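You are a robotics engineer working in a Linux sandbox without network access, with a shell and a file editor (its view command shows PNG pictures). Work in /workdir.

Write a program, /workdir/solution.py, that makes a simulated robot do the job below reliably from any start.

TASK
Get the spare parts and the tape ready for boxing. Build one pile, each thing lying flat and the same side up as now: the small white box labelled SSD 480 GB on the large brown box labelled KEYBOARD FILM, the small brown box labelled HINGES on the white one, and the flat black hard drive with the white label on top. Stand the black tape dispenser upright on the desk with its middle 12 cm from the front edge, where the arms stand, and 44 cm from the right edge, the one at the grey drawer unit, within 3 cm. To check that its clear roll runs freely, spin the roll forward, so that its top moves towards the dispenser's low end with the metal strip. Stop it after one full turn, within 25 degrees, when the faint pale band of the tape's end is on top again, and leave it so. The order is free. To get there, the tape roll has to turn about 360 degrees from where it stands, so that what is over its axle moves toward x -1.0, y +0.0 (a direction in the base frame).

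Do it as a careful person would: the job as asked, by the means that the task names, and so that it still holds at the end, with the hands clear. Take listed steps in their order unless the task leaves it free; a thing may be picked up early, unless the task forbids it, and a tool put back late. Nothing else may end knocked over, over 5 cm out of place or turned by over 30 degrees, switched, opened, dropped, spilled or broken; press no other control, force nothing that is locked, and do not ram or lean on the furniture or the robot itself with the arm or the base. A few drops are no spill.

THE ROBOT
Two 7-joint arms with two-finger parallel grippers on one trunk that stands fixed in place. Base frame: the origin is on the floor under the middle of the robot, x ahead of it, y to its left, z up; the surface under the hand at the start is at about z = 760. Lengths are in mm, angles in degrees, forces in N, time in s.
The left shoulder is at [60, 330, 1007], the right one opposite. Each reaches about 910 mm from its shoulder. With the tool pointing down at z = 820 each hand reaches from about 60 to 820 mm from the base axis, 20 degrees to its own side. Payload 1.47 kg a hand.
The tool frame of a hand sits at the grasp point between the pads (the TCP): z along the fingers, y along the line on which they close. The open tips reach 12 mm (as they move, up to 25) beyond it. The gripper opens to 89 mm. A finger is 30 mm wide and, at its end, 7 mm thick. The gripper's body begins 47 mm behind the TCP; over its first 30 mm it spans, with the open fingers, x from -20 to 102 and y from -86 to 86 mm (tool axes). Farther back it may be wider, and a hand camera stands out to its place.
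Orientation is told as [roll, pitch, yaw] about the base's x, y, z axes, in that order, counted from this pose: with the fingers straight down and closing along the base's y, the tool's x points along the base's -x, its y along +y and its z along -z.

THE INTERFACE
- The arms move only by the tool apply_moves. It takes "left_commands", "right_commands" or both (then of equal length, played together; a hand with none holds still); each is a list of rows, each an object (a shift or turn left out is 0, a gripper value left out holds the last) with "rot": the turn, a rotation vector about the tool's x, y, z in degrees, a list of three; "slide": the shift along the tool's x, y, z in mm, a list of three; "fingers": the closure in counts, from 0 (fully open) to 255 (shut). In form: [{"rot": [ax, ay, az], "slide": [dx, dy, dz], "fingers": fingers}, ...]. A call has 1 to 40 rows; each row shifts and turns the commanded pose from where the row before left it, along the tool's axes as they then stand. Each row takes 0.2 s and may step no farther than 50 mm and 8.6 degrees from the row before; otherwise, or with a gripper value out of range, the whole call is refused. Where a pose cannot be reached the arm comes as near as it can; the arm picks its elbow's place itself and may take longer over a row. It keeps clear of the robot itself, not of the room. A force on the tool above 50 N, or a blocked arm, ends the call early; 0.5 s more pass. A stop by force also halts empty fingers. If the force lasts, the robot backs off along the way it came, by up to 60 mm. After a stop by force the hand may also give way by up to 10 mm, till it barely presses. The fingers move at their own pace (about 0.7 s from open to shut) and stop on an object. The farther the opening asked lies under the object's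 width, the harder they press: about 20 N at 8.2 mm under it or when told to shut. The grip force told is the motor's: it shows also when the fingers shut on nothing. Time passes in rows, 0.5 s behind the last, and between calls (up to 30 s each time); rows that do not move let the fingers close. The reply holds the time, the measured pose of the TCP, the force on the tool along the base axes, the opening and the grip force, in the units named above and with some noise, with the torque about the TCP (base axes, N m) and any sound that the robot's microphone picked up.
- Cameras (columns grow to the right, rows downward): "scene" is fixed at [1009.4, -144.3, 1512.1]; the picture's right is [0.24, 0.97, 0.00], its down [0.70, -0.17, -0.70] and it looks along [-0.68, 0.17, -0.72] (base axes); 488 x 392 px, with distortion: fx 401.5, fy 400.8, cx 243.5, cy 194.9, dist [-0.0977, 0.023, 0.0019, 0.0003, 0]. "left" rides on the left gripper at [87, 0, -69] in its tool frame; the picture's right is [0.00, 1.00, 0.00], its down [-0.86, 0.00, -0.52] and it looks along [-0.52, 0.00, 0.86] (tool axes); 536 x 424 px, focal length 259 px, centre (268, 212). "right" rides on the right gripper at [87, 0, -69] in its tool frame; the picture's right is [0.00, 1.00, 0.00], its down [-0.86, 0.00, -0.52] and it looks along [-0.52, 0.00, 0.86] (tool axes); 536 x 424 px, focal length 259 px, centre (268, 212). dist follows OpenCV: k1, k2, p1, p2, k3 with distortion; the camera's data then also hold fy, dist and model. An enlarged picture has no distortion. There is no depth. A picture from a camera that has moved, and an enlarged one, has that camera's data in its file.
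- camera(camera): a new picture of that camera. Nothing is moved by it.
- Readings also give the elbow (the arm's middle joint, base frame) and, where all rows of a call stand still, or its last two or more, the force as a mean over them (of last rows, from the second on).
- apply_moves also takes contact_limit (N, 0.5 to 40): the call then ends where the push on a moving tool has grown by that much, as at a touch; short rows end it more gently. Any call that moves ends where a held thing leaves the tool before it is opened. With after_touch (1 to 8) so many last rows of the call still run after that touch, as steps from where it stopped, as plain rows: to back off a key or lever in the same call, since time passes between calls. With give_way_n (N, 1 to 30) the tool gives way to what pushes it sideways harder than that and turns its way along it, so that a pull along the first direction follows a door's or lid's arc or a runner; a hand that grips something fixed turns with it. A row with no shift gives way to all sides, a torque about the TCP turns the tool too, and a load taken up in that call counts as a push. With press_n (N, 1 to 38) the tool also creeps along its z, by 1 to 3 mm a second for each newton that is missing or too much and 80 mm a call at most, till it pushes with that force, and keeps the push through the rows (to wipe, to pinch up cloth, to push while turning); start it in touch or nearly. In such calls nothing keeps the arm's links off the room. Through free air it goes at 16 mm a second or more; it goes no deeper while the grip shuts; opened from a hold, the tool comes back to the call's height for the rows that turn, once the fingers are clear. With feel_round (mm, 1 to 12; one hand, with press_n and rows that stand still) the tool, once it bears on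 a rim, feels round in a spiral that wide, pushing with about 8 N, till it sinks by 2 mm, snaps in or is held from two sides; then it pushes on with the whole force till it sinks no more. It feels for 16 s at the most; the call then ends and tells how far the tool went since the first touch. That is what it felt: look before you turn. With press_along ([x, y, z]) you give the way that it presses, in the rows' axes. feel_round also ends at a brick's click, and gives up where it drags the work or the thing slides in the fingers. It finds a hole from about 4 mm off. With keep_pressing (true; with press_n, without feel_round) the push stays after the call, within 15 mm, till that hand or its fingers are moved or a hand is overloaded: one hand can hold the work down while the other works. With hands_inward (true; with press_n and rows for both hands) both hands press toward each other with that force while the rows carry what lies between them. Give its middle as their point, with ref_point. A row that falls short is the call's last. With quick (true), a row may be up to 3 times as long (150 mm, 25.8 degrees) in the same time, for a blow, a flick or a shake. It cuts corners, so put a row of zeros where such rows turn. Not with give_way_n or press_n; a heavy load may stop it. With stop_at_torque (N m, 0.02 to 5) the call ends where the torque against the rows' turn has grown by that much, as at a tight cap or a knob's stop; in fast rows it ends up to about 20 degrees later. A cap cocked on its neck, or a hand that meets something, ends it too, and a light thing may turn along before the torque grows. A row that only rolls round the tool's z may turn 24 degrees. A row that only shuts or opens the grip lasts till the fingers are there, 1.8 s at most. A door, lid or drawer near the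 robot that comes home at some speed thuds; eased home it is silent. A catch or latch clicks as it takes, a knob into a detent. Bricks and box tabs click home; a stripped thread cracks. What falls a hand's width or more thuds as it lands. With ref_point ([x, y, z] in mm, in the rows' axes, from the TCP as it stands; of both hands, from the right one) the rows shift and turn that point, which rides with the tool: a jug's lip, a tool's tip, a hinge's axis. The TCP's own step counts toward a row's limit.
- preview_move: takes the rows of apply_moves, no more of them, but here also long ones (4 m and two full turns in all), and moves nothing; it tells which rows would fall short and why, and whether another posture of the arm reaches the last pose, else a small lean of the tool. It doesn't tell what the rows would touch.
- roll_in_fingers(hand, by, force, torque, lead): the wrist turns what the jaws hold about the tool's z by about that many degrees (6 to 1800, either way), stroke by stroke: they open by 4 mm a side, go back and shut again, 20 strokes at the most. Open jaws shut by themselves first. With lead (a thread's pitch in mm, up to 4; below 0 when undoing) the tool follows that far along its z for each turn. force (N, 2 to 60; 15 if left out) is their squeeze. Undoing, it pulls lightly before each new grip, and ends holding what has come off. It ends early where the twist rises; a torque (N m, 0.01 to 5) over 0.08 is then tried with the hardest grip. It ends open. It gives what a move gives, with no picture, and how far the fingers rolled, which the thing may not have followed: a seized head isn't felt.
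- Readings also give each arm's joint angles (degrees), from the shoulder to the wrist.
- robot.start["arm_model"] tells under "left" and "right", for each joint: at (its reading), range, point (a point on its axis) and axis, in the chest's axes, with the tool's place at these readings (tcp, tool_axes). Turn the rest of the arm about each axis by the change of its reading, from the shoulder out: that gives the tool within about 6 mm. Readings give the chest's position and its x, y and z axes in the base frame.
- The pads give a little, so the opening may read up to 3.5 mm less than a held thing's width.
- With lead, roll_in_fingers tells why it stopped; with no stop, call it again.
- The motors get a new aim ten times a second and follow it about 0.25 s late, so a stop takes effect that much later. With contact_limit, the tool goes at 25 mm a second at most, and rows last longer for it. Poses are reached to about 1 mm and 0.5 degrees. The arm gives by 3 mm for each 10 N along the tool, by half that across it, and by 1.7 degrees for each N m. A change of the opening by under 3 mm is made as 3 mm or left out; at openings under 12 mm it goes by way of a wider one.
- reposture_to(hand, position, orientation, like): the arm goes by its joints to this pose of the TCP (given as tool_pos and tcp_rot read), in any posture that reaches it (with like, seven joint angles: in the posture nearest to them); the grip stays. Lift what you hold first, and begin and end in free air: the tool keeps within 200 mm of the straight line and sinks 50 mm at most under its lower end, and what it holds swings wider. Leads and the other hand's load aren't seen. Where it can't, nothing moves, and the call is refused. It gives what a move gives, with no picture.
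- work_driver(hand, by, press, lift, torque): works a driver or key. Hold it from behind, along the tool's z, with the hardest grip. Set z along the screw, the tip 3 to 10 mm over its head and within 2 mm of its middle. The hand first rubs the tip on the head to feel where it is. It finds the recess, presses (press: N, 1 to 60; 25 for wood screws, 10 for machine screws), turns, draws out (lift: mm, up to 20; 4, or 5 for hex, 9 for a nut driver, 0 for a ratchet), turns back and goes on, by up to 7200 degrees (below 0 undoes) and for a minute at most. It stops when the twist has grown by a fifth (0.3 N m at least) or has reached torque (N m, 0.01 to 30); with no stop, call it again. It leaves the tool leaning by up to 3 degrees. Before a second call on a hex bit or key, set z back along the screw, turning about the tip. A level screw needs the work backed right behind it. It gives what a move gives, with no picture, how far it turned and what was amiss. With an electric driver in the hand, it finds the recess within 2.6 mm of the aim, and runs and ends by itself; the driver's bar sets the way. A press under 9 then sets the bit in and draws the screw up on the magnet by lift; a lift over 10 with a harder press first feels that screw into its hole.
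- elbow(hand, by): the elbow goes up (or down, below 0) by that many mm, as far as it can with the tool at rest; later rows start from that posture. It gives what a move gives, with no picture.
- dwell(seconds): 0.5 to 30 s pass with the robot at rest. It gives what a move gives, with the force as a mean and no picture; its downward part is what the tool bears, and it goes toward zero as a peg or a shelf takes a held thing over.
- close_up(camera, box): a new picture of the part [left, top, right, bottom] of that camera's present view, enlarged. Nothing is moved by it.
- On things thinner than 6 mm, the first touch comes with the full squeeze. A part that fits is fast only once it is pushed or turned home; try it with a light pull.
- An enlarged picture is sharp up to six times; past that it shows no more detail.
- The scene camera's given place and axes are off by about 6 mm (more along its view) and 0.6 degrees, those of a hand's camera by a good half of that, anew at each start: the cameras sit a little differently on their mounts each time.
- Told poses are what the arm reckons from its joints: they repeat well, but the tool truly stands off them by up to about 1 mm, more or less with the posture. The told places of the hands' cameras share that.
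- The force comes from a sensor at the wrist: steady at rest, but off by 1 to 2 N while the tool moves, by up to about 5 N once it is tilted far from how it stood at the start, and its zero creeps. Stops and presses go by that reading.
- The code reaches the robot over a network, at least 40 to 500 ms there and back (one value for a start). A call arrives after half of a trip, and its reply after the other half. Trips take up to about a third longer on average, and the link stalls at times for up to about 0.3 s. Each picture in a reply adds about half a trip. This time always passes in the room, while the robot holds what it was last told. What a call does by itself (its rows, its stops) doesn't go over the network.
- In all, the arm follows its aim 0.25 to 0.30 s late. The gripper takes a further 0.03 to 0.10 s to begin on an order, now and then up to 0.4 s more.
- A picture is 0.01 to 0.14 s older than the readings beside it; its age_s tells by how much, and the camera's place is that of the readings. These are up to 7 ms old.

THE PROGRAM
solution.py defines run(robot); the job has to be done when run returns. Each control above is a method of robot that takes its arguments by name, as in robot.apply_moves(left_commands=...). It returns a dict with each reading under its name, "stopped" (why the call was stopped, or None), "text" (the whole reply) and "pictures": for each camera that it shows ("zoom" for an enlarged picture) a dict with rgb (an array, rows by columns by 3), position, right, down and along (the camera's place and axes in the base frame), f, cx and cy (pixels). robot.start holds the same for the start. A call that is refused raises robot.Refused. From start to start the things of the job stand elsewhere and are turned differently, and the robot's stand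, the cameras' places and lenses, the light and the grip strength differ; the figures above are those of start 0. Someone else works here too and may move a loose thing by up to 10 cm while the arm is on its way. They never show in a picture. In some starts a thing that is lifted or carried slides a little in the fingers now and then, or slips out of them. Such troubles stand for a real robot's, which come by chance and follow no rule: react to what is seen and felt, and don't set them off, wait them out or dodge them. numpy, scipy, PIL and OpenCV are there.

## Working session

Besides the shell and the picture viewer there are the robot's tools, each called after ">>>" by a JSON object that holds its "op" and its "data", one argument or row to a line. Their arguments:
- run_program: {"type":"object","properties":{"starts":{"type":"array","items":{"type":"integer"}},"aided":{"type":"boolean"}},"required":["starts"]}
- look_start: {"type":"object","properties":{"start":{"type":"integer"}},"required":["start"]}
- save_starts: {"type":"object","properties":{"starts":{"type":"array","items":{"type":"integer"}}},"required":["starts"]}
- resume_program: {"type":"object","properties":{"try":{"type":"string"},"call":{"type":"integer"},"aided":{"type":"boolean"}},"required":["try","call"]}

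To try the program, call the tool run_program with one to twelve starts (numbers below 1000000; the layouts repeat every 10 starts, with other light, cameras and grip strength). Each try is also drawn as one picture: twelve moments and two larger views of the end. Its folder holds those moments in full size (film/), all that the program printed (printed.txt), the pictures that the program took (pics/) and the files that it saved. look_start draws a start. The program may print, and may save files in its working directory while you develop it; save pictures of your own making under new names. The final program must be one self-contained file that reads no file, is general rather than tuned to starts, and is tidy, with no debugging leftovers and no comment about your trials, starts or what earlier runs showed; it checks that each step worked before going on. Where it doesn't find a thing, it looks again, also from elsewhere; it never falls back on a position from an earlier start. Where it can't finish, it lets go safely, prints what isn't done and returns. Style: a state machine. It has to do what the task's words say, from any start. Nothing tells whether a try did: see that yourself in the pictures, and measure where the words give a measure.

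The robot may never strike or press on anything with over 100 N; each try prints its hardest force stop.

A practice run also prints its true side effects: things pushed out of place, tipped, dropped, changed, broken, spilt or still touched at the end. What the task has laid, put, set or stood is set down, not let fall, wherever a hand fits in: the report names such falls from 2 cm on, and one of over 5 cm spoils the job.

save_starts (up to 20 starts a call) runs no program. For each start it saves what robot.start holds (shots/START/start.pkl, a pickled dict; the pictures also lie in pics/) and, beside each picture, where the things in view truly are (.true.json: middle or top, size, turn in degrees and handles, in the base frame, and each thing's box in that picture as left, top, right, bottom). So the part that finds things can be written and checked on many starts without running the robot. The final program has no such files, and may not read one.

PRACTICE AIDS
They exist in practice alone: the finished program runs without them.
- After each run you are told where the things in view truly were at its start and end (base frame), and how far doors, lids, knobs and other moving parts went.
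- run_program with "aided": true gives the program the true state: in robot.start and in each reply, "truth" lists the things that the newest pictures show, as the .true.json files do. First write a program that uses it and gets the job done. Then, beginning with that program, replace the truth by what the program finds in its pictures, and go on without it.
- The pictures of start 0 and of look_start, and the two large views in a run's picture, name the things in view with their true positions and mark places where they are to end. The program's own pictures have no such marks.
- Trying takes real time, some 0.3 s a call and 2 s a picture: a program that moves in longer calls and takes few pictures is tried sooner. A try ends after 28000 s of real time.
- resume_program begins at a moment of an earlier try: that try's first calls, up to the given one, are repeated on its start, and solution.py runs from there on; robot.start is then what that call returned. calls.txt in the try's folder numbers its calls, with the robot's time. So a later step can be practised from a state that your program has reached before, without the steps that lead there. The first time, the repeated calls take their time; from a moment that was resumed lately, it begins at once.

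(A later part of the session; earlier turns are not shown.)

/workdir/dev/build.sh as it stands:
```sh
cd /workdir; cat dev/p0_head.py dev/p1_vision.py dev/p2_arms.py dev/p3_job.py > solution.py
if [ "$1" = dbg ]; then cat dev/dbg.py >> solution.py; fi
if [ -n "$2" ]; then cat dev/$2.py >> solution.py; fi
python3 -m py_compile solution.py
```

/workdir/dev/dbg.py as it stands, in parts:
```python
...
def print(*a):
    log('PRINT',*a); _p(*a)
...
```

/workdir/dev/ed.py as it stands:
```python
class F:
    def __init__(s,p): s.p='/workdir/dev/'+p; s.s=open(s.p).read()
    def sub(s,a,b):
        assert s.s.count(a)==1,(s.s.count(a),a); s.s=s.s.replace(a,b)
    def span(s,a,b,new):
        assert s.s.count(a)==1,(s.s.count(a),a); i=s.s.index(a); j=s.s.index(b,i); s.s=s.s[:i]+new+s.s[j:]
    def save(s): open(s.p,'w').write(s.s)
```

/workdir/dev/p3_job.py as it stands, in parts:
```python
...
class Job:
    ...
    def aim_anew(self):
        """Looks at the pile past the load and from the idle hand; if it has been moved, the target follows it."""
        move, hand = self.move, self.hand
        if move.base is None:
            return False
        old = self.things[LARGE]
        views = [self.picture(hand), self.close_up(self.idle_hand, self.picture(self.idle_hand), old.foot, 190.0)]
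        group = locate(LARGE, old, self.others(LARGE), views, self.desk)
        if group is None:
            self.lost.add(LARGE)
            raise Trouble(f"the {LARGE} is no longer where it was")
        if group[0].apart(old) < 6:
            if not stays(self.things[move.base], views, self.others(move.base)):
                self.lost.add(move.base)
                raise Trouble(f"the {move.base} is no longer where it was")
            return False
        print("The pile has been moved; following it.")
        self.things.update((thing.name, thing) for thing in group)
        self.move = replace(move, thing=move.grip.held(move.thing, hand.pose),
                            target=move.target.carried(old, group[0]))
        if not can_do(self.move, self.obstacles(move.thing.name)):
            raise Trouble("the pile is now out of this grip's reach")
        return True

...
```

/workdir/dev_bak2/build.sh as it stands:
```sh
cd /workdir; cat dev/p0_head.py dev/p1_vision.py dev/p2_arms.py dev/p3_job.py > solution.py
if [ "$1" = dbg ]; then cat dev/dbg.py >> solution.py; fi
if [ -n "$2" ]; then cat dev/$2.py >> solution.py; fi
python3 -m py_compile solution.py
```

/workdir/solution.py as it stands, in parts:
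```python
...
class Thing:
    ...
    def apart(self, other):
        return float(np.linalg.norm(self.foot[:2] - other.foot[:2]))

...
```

```bash
cd /workdir && grep -h "locate" runs/023_start104/log.txt | head -5; for f in runs/014_start*/log.txt runs/022_start*/log.txt runs/023_start*/log.txt; do grep -H "locate KEYBOARD" $f; done | python3 -c "
import sys,re,numpy as np
E=[]
for l in sys.stdin:
    m=re.search(r'err \[(.*?)\] (\S+) share (\S+)',l)
    if m:
        e=np.array([float(x) for x in m.group(1).split()]); E.append((np.hypot(*e[:2]),float(m.group(3)),l.strip()))
E.sort(reverse=True)
print(len(E))
for e in E[:14]: print(e[2][:170])
"
```

```text
   locate KEYBOARD FILM box [548.  -31.4 759.4] 83 err [-0.  -1.4 -0.1] 0.0 share 0.92 views 8 # 9 cpu 1.2
   locate tape dispenser [ 697.5 -231.4  759.4] 0 err [ 0.5 -1.4 -0.1] 0.0 share 0.98 views 8 # 9 cpu 1.5
   locate hard drive [ 538.  -221.4  759.4] 66 err [ 1.  -1.4 -0.6] 0.5 share 1.00 views 8 # 9 cpu 1.4
   locate HINGES box [587.5 180.6 759.4] -36 err [-0.5 -1.4 -0.6] -0.5 share 0.98 views 8 # 9 cpu 2.3
   locate SSD box [637.5 335.6 759.4] -11 err [ 0.5 -1.4 -0.6] 0.2 share 1.00 views 8 # 9 cpu 1.5
247
runs/014_start89/log.txt:   locate KEYBOARD FILM box [641.9  32.  760.7] -86 err [ -0.1 -11.    1.2] 0.8 share 0.75 shift 3 views 2 # 18 cpu 1.7
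runs/023_start104/log.txt:   locate KEYBOARD FILM box [551.8 -38.7 760.2] 83 err [ 3.8 -8.7  0.7] -0.2 share 0.73 shift 1 views 2 # 38 cpu 3.3
runs/023_start104/log.txt:   locate KEYBOARD FILM box [552.  -38.2 760.2] 83 err [ 4.  -8.2  0.7] -0.4 share 0.70 shift 9 views 2 # 35 cpu 3.4
runs/023_start104/log.txt:   locate KEYBOARD FILM box [551.8 -38.2 760.2] 83 err [ 3.8 -8.2  0.7] -0.2 share 0.75 shift 0 views 2 # 41 cpu 3.1
runs/014_start89/log.txt:   locate KEYBOARD FILM box [641.9  35.  760.7] -86 err [-0.1 -8.   1.2] 1.0 share 0.77 shift 7 views 2 # 15 cpu 1.7
runs/014_start89/log.txt:   locate KEYBOARD FILM box [642.4  35.5 760.7] -87 err [ 0.4 -7.5  1.2] 0.5 share 0.74 shift 1 views 2 # 21 cpu 1.4
runs/014_start89/log.txt:   locate KEYBOARD FILM box [640.9  37.  760.7] -89 err [-1.1 -6.   1.2] -1.6 share 0.76 shift 4 views 2 # 31 cpu 1.8
runs/014_start89/log.txt:   locate KEYBOARD FILM box [641.1  37.  760.7] -89 err [-0.9 -6.   1.2] -1.7 share 0.77 shift 4 views 2 # 28 cpu 1.9
runs/022_start97/log.txt:   locate KEYBOARD FILM box [586.8 113.8 760.4] -18 err [-1.2 -5.2  0.9] 0.8 share 0.92 shift 1 views 2 # 50 cpu 0.0
runs/022_start97/log.txt:   locate KEYBOARD FILM box [587.8 113.8 760.4] -19 err [-0.2 -5.2  0.9] 0.3 share 0.92 shift 79 views 2 # 47 cpu 2.9
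runs/022_start97/log.txt:   locate KEYBOARD FILM box [587.  114.5 760.4] -18 err [-1.  -4.5  0.9] 0.5 share 0.88 shift 1 views 2 # 20 cpu 0.0
runs/022_start97/log.txt:   locate KEYBOARD FILM box [587.5 114.5 760.4] -19 err [-0.5 -4.5  0.9] 0.4 share 0.80 shift 1 views 2 # 23 cpu 3.0
runs/014_start81/log.txt:   locate KEYBOARD FILM box [591.1 -26.  760.3] 10 err [-1.9  4.   0.8] -0.0 share 0.88 shift 5 views 2 # 38 cpu 0.0
runs/022_start97/log.txt:   locate KEYBOARD FILM box [586.8 113.8 760.4] -18 err [-1.2 -4.2  0.9] 0.5 share 0.94 shift 1 views 2 # 53 cpu 0.0
```

View /tmp/a.png

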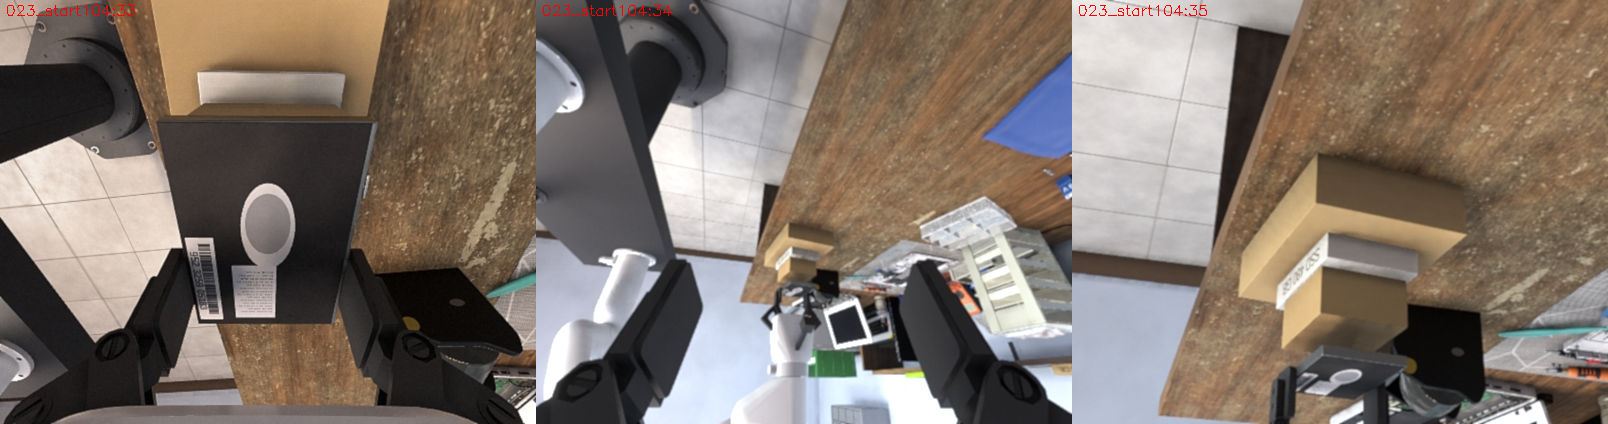

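```bash
cd /workdir && python3 - <<'E'
import sys; sys.path.insert(0,'dev')
from ed import F
f=F('p3_job.py')
f.sub("if group[0].apart(old) < 6:","if group[0].apart(old) < 12:")
f.save()
E
sh dev/build.sh && grep -n "apart(old) < 12" solution.py && wc -l solution.py && grep -n -i -E "truth|open\(|pickle|dbg|log\(" solution.py | grep -v "np.log"; cp solution.py /workdir/dev/solution_candidate.py; sed -n 1,60p solution.py
```

```text
1459:        if group[0].apart(old) < 12:
1648 solution.py
"""Pile up the spare parts, stand the tape dispenser at its place and spin its roll once.

Lengths are in mm and angles in degrees, in the robot's base frame.
The file has five parts: geometry, vision, the arms, planning, and the state machine that does the job.
"""
import contextlib
import itertools
import math
from collections import Counter
from dataclasses import dataclass, replace
from enum import Enum, auto
from functools import cached_property

import cv2
import numpy as np
from scipy.optimize import least_squares
from scipy.spatial.transform import Rotation

# ---------------------------------------------------------------- geometry

LARGE, WHITE, SMALL = "KEYBOARD FILM box", "SSD box", "HINGES box"
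DRIVE, DISPENSER = "hard drive", "tape dispenser"
PILE = (LARGE, WHITE, SMALL, DRIVE)
SIZES = {LARGE: (200, 130, 45), WHITE: (120, 80, 22), SMALL: (90, 75, 40),
         DRIVE: (100, 70, 8), DISPENSER: (106, 74, 101)}
FROM_FRONT, FROM_RIGHT = 120.0, 440.0
NOMINAL_DESK_Z = 760.0

# Patches on the drive's top (x from, x to, y from, y to): its label, and the black around it.
LABEL_PATCHES = ((-22, 6, -5, 5), (14, 40, -12, -2), (0, 42, -31, -25))
BLACK_PATCHES = ((-45, -34, -29, 29), (-30, 44, 16, 29), (-30, -12, -29, -16))

# The dispenser's own frame has x from its low end to its high end, and z up from the desk.
WALL_OUTLINE = ((-52, 0), (-49, 50), (-39, 72), (-14, 86), (20, 87.5), (39, 98), (48, 92), (51.5, 80), (51.5, 0))
WALL_Y = 36.5
METAL_STRIP = ((-47.5, -27.3, 74), (-47.5, 27.3, 74), (-40.3, 27.3, 75), (-40.3, -27.3, 75))
AXLE = np.array([12.0, 0.0, 68.0])
ROLL_RADIUS, ROLL_WIDTH, BAND_WIDTH = 33.3, 48.4, 38

UP = np.array([0.0, 0.0, 1.0])
CUBE = np.array(list(itertools.product((-1.0, 1.0), repeat=3)))


def wrap(angle, period=360.0):
    return (angle + period / 2) % period - period / 2


def turn_z(angle):
    c, s = math.cos(math.radians(angle)), math.sin(math.radians(angle))
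    return np.array([[c, -s, 0.0], [s, c, 0.0], [0.0, 0.0, 1.0]])


def tipping(tilt):
    """The rotation by a tilt, which is a level rotation vector (x, y)."""
    return cv2.Rodrigues(np.radians([*tilt, 0.0]))[0]


def bearing(vector):
    return math.degrees(math.atan2(vector[1], vector[0]))
```

>>> {"op": "run_program", "data": {
  "starts": [110,111,112,113,114,115,116,117,118,119],
  "aided": false
}}

```text
start 110: the program ran to its end; ended at 300 s after 229 calls; force stops 0; side effects: none; picture: runs/024_start110/film.png
truly, at the start (base frame, mm): tape roll middle [598.0, -176.0, 828.0], turned to -0.0 degrees (shut 0.0, open 360.0); spares box middle [431.0, 209.0, 771.0], turned -176.0 degrees; spares box middle [443.0, -1.0, 782.0], turned -170.0 degrees; spares box middle [499.0, 322.0, 780.0], turned 166.0 degrees; hard drive middle [423.0, -326.0, 764.0], turned 79.0 degrees; tape dispenser middle [586.0, -176.0, 810.0], turned -90.0 degrees; bare desk edge top [475.0, -40.0, 760.0], turned -90.0 degrees; old toothbrush middle [760.0, -193.0, 773.0], turned 37.0 degrees; keyboard ribbon middle [818.0, -135.0, 772.0], its own corners [[768.0, -122.0, 765.0], [768.0, -146.0, 769.0], [868.0, -149.0, 770.0], [870.0, -125.0, 770.0]], 100% lying open; touchpad bracket middle [748.0, 2.0, 762.0], turned -94.0 degrees; opened laptop middle [717.0, -543.0, 769.0], turned -100.0 degrees; red precision screwdriver middle [841.0, -271.0, 769.0], turned 86.0 degrees
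truly, at the end (base frame, mm): tape roll middle [484.0, -297.0, 828.0], turned to 361.5 degrees (shut 0.0, open 360.0); spares box middle [444.0, -1.0, 816.0], turned -169.0 degrees; spares box middle [443.0, -1.0, 782.0], turned -170.0 degrees; spares box middle [445.0, -2.0, 847.0], turned -169.0 degrees; hard drive middle [445.0, -3.0, 871.0], turned 101.0 degrees; tape dispenser middle [472.0, -297.0, 810.0], turned -90.0 degrees; bare desk edge top [475.0, -40.0, 760.0], turned -90.0 degrees; laptop fan middle [699.0, -448.0, 772.0], turned to -0.0 degrees (shut 0.0, open 360.0); opened laptop middle [717.0, -543.0, 769.0], turned -100.0 degrees; microfibre cloth middle [718.0, 518.0, 763.0], its own corners [[629.0, 600.0, 763.0], [636.0, 434.0, 763.0], [802.0, 438.0, 763.0], [796.0, 604.0, 763.0]], 100% lying open
truly, parts that move: tape roll turns from 0 (shut) to 360 (open) degrees: -0 at the start, -0 to 361.5 on the way, 361.5 at the end; laptop lid turns from 0 (shut) to 130 (open) degrees: 108.5 at the start, 108.5 to 108.5 on the way, 108.5 at the end; top tower drawer slides from 0 (shut) to 95 (open) mm: 0 at the start, 0 to 0 on the way, 0 at the end; fourth tower drawer slides from 0 (shut) to 95 (open) mm: 0 at the start, 0 to 0 on the way, 0 at the end; laptop fan turns from 0 (shut) to 360 (open) degrees: -0 at the start, -0 to -0 on the way, -0 at the end
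CARRY: the tape dispenser has slipped from the fingers
The job is done.

start 111: the program ran to its end; ended at 375 s after 214 calls; force stops 0; side effects: none; picture: runs/024_start111/film.png
truly, at the start (base frame, mm): tape roll middle [577.0, -178.0, 828.0], turned to -0.0 degrees (shut 0.0, open 360.0); spares box middle [534.0, 331.0, 771.0], turned -159.0 degrees; spares box middle [593.0, -30.0, 782.0], turned 10.0 degrees; spares box middle [402.0, 328.0, 780.0], turned -74.0 degrees; hard drive middle [393.0, -190.0, 764.0], turned -120.0 degrees; tape dispenser middle [565.0, -178.0, 810.0], turned -90.0 degrees; bare desk edge top [475.0, -40.0, 760.0], turned -90.0 degrees
truly, at the end (base frame, mm): tape roll middle [483.0, -295.0, 828.0], turned to 361.1 degrees (shut 0.0, open 360.0); spares box middle [594.0, -31.0, 816.0], turned -170.0 degrees; spares box middle [593.0, -30.0, 782.0], turned 10.0 degrees; spares box middle [592.0, -33.0, 847.0], turned 10.0 degrees; hard drive middle [592.0, -35.0, 871.0], turned -80.0 degrees; tape dispenser middle [471.0, -295.0, 810.0], turned -90.0 degrees; bare desk edge top [475.0, -40.0, 760.0], turned -90.0 degrees; laptop fan middle [699.0, -448.0, 772.0], turned to -0.0 degrees (shut 0.0, open 360.0); opened laptop middle [717.0, -543.0, 769.0], turned -100.0 degrees; microfibre cloth middle [718.0, 518.0, 763.0], its own corners [[629.0, 600.0, 763.0], [636.0, 434.0, 763.0], [802.0, 438.0, 763.0], [796.0, 604.0, 763.0]], 100% lying open
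truly, parts that move: tape roll turns from 0 (shut) to 360 (open) degrees: -0 at the start, -0 to 361.1 on the way, 361.1 at the end; laptop fan turns from 0 (shut) to 360 (open) degrees: -0 at the start, -0 to -0 on the way, -0 at the end; laptop lid turns from 0 (shut) to 130 (open) degrees: 108.5 at the start, 108.5 to 108.5 on the way, 108.5 at the end; top tower drawer slides from 0 (shut) to 95 (open) mm: 0 at the start, 0 to 0 on the way, 0 at the end; second tower drawer slides from 0 (shut) to 95 (open) mm: 56 at the start, 56 to 56 on the way, 56 at the end
The job is done.

start 112: the program ran to its end; ended at 306 s after 220 calls; force stops 0; side effects: none; picture: runs/024_start112/film.png
truly, at the start (base frame, mm): tape roll middle [616.0, -265.0, 828.0], turned to -0.0 degrees (shut 0.0, open 360.0); spares box middle [499.0, 329.0, 771.0], turned 27.0 degrees; spares box middle [584.0, -2.0, 782.0], turned -88.0 degrees; spares box middle [448.0, 82.0, 780.0], turned 111.0 degrees; hard drive middle [404.0, -213.0, 764.0], turned 47.0 degrees; tape dispenser middle [604.0, -265.0, 810.0], turned -90.0 degrees; bare desk edge top [475.0, -90.0, 760.0], turned -90.0 degrees
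truly, at the end (base frame, mm): tape roll middle [482.0, -349.0, 828.0], turned to 360.9 degrees (shut 0.0, open 360.0); spares box middle [583.0, -4.0, 816.0], turned 91.0 degrees; spares box middle [584.0, -2.0, 782.0], turned -88.0 degrees; spares box middle [584.0, -3.0, 847.0], turned 91.0 degrees; hard drive middle [583.0, -3.0, 871.0], turned 1.0 degrees; tape dispenser middle [470.0, -349.0, 810.0], turned -90.0 degrees; bare desk edge top [475.0, -90.0, 760.0], turned -90.0 degrees; laptop fan middle [699.0, -498.0, 772.0], turned to -0.0 degrees (shut 0.0, open 360.0); opened laptop middle [717.0, -593.0, 769.0], turned -100.0 degrees
truly, parts that move: tape roll turns from 0 (shut) to 360 (open) degrees: -0 at the start, -0.4 to 360.9 on the way, 360.9 at the end; laptop lid turns from 0 (shut) to 130 (open) degrees: 108.5 at the start, 108.5 to 108.5 on the way, 108.5 at the end; top tower drawer slides from 0 (shut) to 95 (open) mm: 0 at the start, 0 to 0 on the way, 0 at the end; fourth tower drawer slides from 0 (shut) to 95 (open) mm: 0 at the start, 0 to 0 on the way, 0 at the end; laptop fan turns from 0 (shut) to 360 (open) degrees: -0 at the start, -0 to -0 on the way, -0 at the end
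The HINGES box or a thing near it is not where it was; planning anew.
The job is done.

start 113: the program ran to its end; ended at 405 s after 213 calls; force stops 0; side effects: none; picture: runs/024_start113/film.png
truly, at the start (base frame, mm): tape roll middle [616.0, -197.0, 828.0], turned to -0.0 degrees (shut 0.0, open 360.0); spares box middle [580.0, 377.0, 771.0], turned -53.0 degrees; spares box middle [597.0, 26.0, 782.0], turned 172.0 degrees; spares box middle [432.0, 144.0, 780.0], turned 98.0 degrees; hard drive middle [481.0, -191.0, 764.0], turned -15.0 degrees; tape dispenser middle [604.0, -197.0, 810.0], turned -90.0 degrees; bare desk edge top [525.0, -40.0, 760.0], turned -90.0 degrees; opened laptop middle [767.0, -543.0, 769.0], turned -100.0 degrees
truly, at the end (base frame, mm): tape roll middle [533.0, -297.0, 828.0], turned to 359.8 degrees (shut 0.0, open 360.0); spares box middle [599.0, 25.0, 816.0], turned -7.0 degrees; spares box middle [597.0, 26.0, 782.0], turned 172.0 degrees; spares box middle [599.0, 25.0, 847.0], turned 172.0 degrees; hard drive middle [601.0, 25.0, 871.0], turned 82.0 degrees; tape dispenser middle [521.0, -297.0, 810.0], turned -90.0 degrees; bare desk edge top [525.0, -40.0, 760.0], turned -90.0 degrees
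truly, parts that move: tape roll turns from 0 (shut) to 360 (open) degrees: -0 at the start, -0.2 to 359.8 on the way, 359.8 at the end; laptop fan turns from 0 (shut) to 360 (open) degrees: -0 at the start, -0 to -0 on the way, -0 at the end; laptop lid turns from 0 (shut) to 130 (open) degrees: 108.5 at the start, 108.5 to 108.5 on the way, 108.5 at the end; top tower drawer slides from 0 (shut) to 95 (open) mm: 0 at the start, 0 to 0 on the way, 0 at the end
The job is done.

start 114: the program ran to its end; ended at 354 s after 240 calls; force stops 0; side effects: none; picture: runs/024_start114/film.png
truly, at the start (base frame, mm): tape roll middle [709.0, -230.0, 828.0], turned to -0.0 degrees (shut 0.0, open 360.0); spares box middle [637.0, 337.0, 771.0], turned -11.0 degrees; spares box middle [548.0, -30.0, 782.0], turned 83.0 degrees; spares box middle [588.0, 182.0, 780.0], turned 145.0 degrees; hard drive middle [537.0, -220.0, 764.0], turned 156.0 degrees; tape dispenser middle [697.0, -230.0, 810.0], turned -90.0 degrees
truly, at the end (base frame, mm): tape roll middle [584.0, -297.0, 828.0], turned to 360.4 degrees (shut 0.0, open 360.0); spares box middle [549.0, -31.0, 816.0], turned -97.0 degrees; spares box middle [548.0, -30.0, 782.0], turned 83.0 degrees; spares box middle [548.0, -31.0, 847.0], turned 83.0 degrees; hard drive middle [548.0, -28.0, 871.0], turned 173.0 degrees; tape dispenser middle [572.0, -297.0, 810.0], turned -90.0 degrees
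truly, parts that move: tape roll turns from 0 (shut) to 360 (open) degrees: -0 at the start, -1.4 to 360.4 on the way, 360.4 at the end; laptop fan turns from 0 (shut) to 360 (open) degrees: -0 at the start, -0 to -0 on the way, -0 at the end; laptop lid turns from 0 (shut) to 130 (open) degrees: 108.5 at the start, 108.5 to 108.5 on the way, 108.5 at the end
The SSD box or a thing near it is not where it was; planning anew.
The job is done.

start 115: the program ran to its end; ended at 307 s after 212 calls; force stops 0; side effects: none; picture: runs/024_start115/film.png
truly, at the start (base frame, mm): tape roll middle [710.0, -157.0, 828.0], turned to -0.0 degrees (shut 0.0, open 360.0); spares box middle [522.0, 332.0, 771.0], turned 151.0 degrees; spares box middle [693.0, 28.0, 782.0], turned 67.0 degrees; spares box middle [519.0, 77.0, 780.0], turned -133.0 degrees; hard drive middle [550.0, -199.0, 764.0], turned 165.0 degrees; tape dispenser middle [698.0, -157.0, 810.0], turned -90.0 degrees; bare desk edge top [575.0, -40.0, 760.0], turned -90.0 degrees; opened laptop middle [817.0, -543.0, 769.0], turned -100.0 degrees
truly, at the end (base frame, mm): tape roll middle [583.0, -300.0, 828.0], turned to 363.5 degrees (shut 0.0, open 360.0); spares box middle [693.0, 28.0, 816.0], turned 157.0 degrees; spares box middle [693.0, 28.0, 782.0], turned 67.0 degrees; spares box middle [693.0, 28.0, 847.0], turned 157.0 degrees; hard drive middle [693.0, 27.0, 871.0], turned 67.0 degrees; tape dispenser middle [571.0, -300.0, 810.0], turned -90.0 degrees; bare desk edge top [575.0, -40.0, 760.0], turned -90.0 degrees
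truly, parts that move: tape roll turns from 0 (shut) to 360 (open) degrees: -0 at the start, -1 to 363.5 on the way, 363.5 at the end; laptop fan turns from 0 (shut) to 360 (open) degrees: -0 at the start, -0 to -0 on the way, -0 at the end; laptop lid turns from 0 (shut) to 130 (open) degrees: 108.5 at the start, 108.5 to 108.5 on the way, 108.5 at the end; second tower drawer slides from 0 (shut) to 95 (open) mm: 56 at the start, 56 to 56 on the way, 56 at the end
The job is done.

start 116: the program ran to its end; ended at 412 s after 236 calls; force stops 0; side effects: none; picture: runs/024_start116/film.png
truly, at the start (base frame, mm): tape roll middle [669.0, -275.0, 828.0], turned to -0.0 degrees (shut 0.0, open 360.0); spares box middle [626.0, 235.0, 771.0], turned -53.0 degrees; spares box middle [601.0, 30.0, 782.0], turned 35.0 degrees; spares box middle [465.0, 220.0, 780.0], turned 41.0 degrees; hard drive middle [468.0, -224.0, 764.0], turned 57.0 degrees; tape dispenser middle [657.0, -275.0, 810.0], turned -90.0 degrees; bare desk edge top [525.0, -90.0, 760.0], turned -90.0 degrees; old toothbrush middle [810.0, -243.0, 773.0], turned 37.0 degrees; laptop fan middle [749.0, -498.0, 772.0], turned to -0.0 degrees (shut 0.0, open 360.0); keyboard ribbon middle [868.0, -185.0, 772.0], its own corners [[818.0, -172.0, 765.0], [818.0, -196.0, 769.0], [918.0, -199.0, 770.0], [920.0, -175.0, 770.0]], 100% lying open; touchpad bracket middle [798.0, -48.0, 762.0], turned -94.0 degrees; red precision screwdriver middle [891.0, -321.0, 769.0], turned 86.0 degrees; woven work mat middle [923.0, -200.0, 761.0], turned -92.0 degrees; laptop top case middle [933.0, -171.0, 768.0], turned -93.0 degrees; orange precision screwdriver middle [909.0,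 -376.0, 768.0], turned 99.0 degrees; opened laptop middle [767.0, -593.0, 769.0], turned -100.0 degrees
truly, at the end (base frame, mm): tape roll middle [548.0, -346.0, 828.0], turned to 362.4 degrees (shut 0.0, open 360.0); spares box middle [602.0, 29.0, 816.0], turned 35.0 degrees; spares box middle [601.0, 30.0, 782.0], turned 35.0 degrees; spares box middle [601.0, 30.0, 847.0], turned 36.0 degrees; hard drive middle [600.0, 31.0, 871.0], turned 126.0 degrees; tape dispenser middle [536.0, -347.0, 810.0], turned -84.0 degrees; bare desk edge top [525.0, -90.0, 760.0], turned -90.0 degrees
truly, parts that move: tape roll turns from 0 (shut) to 360 (open) degrees: -0 at the start, -0.1 to 362.4 on the way, 362.4 at the end; laptop fan turns from 0 (shut) to 360 (open) degrees: -0 at the start, -0 to -0 on the way, -0 at the end; laptop lid turns from 0 (shut) to 130 (open) degrees: 108.5 at the start, 108.5 to 108.5 on the way, 108.5 at the end; fourth tower drawer slides from 0 (shut) to 95 (open) mm: 0 at the start, 0 to 0 on the way, 0 at the end
CARRY: the hard drive has slipped from the fingers
CARRY: the tape dispenser does not hang free in the fingers
The job is done.

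start 117: the program ran to its end; ended at 299 s after 217 calls; force stops 0; side effects: none; picture: runs/024_start117/film.png
truly, at the start (base frame, mm): tape roll middle [605.0, -186.0, 828.0], turned to -0.0 degrees (shut 0.0, open 360.0); spares box middle [515.0, 426.0, 771.0], turned 54.0 degrees; spares box middle [588.0, 119.0, 782.0], turned -19.0 degrees; spares box middle [402.0, 122.0, 780.0], turned 30.0 degrees; hard drive middle [456.0, -137.0, 764.0], turned -17.0 degrees; tape dispenser middle [593.0, -186.0, 810.0], turned -90.0 degrees; bare desk edge top [475.0, 10.0, 760.0], turned -90.0 degrees; opened laptop middle [717.0, -493.0, 769.0], turned -100.0 degrees; screw tray middle [813.0, 260.0, 776.0], turned -109.0 degrees; laptop fan middle [699.0, -398.0, 772.0], turned to -0.0 degrees (shut 0.0, open 360.0); laptop lid middle [839.0, -515.0, 866.0], turned to 108.5 degrees (shut 0.0, open 130.0); touchpad bracket middle [748.0, 52.0, 762.0], turned -94.0 degrees; coin cell middle [841.0, 322.0, 766.0], turned -90.0 degrees; yellow warning plate middle [850.0, 242.0, 765.0], turned -132.0 degrees
truly, at the end (base frame, mm): tape roll middle [483.0, -249.0, 828.0], turned to 361.8 degrees (shut 0.0, open 360.0); spares box middle [590.0, 118.0, 816.0], turned -18.0 degrees; spares box middle [588.0, 119.0, 782.0], turned -19.0 degrees; spares box middle [590.0, 118.0, 847.0], turned -18.0 degrees; hard drive middle [590.0, 117.0, 871.0], turned -108.0 degrees; tape dispenser middle [471.0, -249.0, 810.0], turned -90.0 degrees; bare desk edge top [475.0, 10.0, 760.0], turned -90.0 degrees; opened laptop middle [717.0, -493.0, 769.0], turned -100.0 degrees; laptop fan middle [699.0, -398.0, 772.0], turned to -0.0 degrees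 (shut 0.0, open 360.0)
truly, parts that move: tape roll turns from 0 (shut) to 360 (open) degrees: -0 at the start, -0.4 to 361.8 on the way, 361.8 at the end; laptop fan turns from 0 (shut) to 360 (open) degrees: -0 at the start, -0 to -0 on the way, -0 at the end; laptop lid turns from 0 (shut) to 130 (open) degrees: 108.5 at the start, 108.5 to 108.5 on the way, 108.5 at the end; top tower drawer slides from 0 (shut) to 95 (open) mm: 0 at the start, 0 to 0 on the way, 0 at the end; fourth tower drawer slides from 0 (shut) to 95 (open) mm: 0 at the start, 0 to 0 on the way, 0 at the end
The SSD box or a thing near it is not where it was; planning anew.
The job is done.

start 118: the program ran to its end; ended at 371 s after 211 calls; force stops 0; side effects: none; picture: runs/024_start118/film.png
truly, at the start (base frame, mm): tape roll middle [585.0, -186.0, 828.0], turned to -0.0 degrees (shut 0.0, open 360.0); spares box middle [574.0, 466.0, 771.0], turned 83.0 degrees; spares box middle [580.0, 50.0, 782.0], turned -90.0 degrees; spares box middle [432.0, 82.0, 780.0], turned 61.0 degrees; hard drive middle [395.0, -129.0, 764.0], turned -146.0 degrees; tape dispenser middle [573.0, -186.0, 810.0], turned -90.0 degrees; bare desk edge top [475.0, 10.0, 760.0], turned -90.0 degrees; opened laptop middle [717.0, -493.0, 769.0], turned -100.0 degrees; laptop fan middle [699.0, -398.0, 772.0], turned to -0.0 degrees (shut 0.0, open 360.0); laptop lid middle [839.0, -515.0, 866.0], turned to 108.5 degrees (shut 0.0, open 130.0)
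truly, at the end (base frame, mm): tape roll middle [484.0, -250.0, 828.0], turned to 361.3 degrees (shut 0.0, open 360.0); spares box middle [581.0, 49.0, 816.0], turned 90.0 degrees; spares box middle [580.0, 50.0, 782.0], turned -90.0 degrees; spares box middle [582.0, 49.0, 847.0], turned 90.0 degrees; hard drive middle [583.0, 49.0, 871.0], turned 180.0 degrees; tape dispenser middle [472.0, -250.0, 810.0], turned -90.0 degrees; bare desk edge top [475.0, 10.0, 760.0], turned -90.0 degrees; opened laptop middle [717.0, -493.0, 769.0], turned -100.0 degrees; laptop fan middle [699.0, -398.0, 772.0], turned to -0.0 degrees (shut 0.0, open 360.0)
truly, parts that move: tape roll turns from 0 (shut) to 360 (open) degrees: -0 at the start, -0 to 361.3 on the way, 361.3 at the end; laptop fan turns from 0 (shut) to 360 (open) degrees: -0 at the start, -0 to -0 on the way, -0 at the end; laptop lid turns from 0 (shut) to 130 (open) degrees: 108.5 at the start, 108.5 to 108.5 on the way, 108.5 at the end; top tower drawer slides from 0 (shut) to 95 (open) mm: 0 at the start, 0 to 0 on the way, 0 at the end; fourth tower drawer slides from 0 (shut) to 95 (open) mm: 0 at the start, 0 to 0 on the way, 0 at the end
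The job is done.

start 119: the program ran to its end; ended at 300 s after 212 calls; force stops 0; side effects: none; picture: runs/024_start119/film.png
truly, at the start (base frame, mm): tape roll middle [534.0, -187.0, 828.0], turned to -0.0 degrees (shut 0.0, open 360.0); spares box middle [649.0, 316.0, 771.0], turned 91.0 degrees; spares box middle [642.0, 43.0, 782.0], turned 93.0 degrees; spares box middle [537.0, 378.0, 780.0], turned 25.0 degrees; hard drive middle [492.0, 53.0, 764.0], turned 172.0 degrees; tape dispenser middle [522.0, -187.0, 810.0], turned -90.0 degrees; bare desk edge top [525.0, -40.0, 760.0], turned -90.0 degrees
truly, at the end (base frame, mm): tape roll middle [532.0, -299.0, 828.0], turned to 359.8 degrees (shut 0.0, open 360.0); spares box middle [642.0, 44.0, 816.0], turned 93.0 degrees; spares box middle [642.0, 43.0, 782.0], turned 93.0 degrees; spares box middle [643.0, 43.0, 847.0], turned 93.0 degrees; hard drive middle [643.0, 43.0, 871.0], turned -177.0 degrees; tape dispenser middle [520.0, -299.0, 810.0], turned -90.0 degrees; bare desk edge top [525.0, -40.0, 760.0], turned -90.0 degrees
truly, parts that move: tape roll turns from 0 (shut) to 360 (open) degrees: -0 at the start, -0.1 to 359.8 on the way, 359.8 at the end; laptop fan turns from 0 (shut) to 360 (open) degrees: -0 at the start, -0 to -0 on the way, -0 at the end; laptop lid turns from 0 (shut) to 130 (open) degrees: 108.5 at the start, 108.5 to 108.5 on the way, 108.5 at the end; top tower drawer slides from 0 (shut) to 95 (open) mm: 0 at the start, 0 to 0 on the way, 0 at the end; third tower drawer slides from 0 (shut) to 95 (open) mm: 0 at the start, 0 to 0 on the way, 0 at the end
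The job is done.
```

```bash
cd /workdir && ls runs/024_start116 runs/024_start116/film; ls runs/024_start116/pics | tail -8; python3 - <<'E'
import glob,cv2,numpy as np
ims=[]
for s in range(110,120):
    p=sorted(glob.glob(f'runs/024_start{s}/pics/*.png'))
    z=p[-4:-2]
    for q in z:
        im=cv2.resize(cv2.imread(q),(380,300)); cv2.putText(im,str(s),(5,20),0,0.7,(0,0,255),2); ims.append(im)
cv2.imwrite('/tmp/ends.png',np.vstack([np.hstack(ims[i:i+4]) for i in range(0,20,4)]))
E
```

```text
runs/024_start116:
calls.txt
film
film.png
pics
printed.txt
solution.py

runs/024_start116/film:
00_0s.png
01_22s.png
02_61s.png
03_84s.png
04_107s.png
05_129s.png
06_163s.png
07_193s.png
08_241s.png
09_284s.png
10_355s.png
11_412s.png
268_zoom.json
268_zoom.png
269_zoom.json
269_zoom.png
270_zoom.json
270_zoom.png
271_zoom.json
271_zoom.png
```

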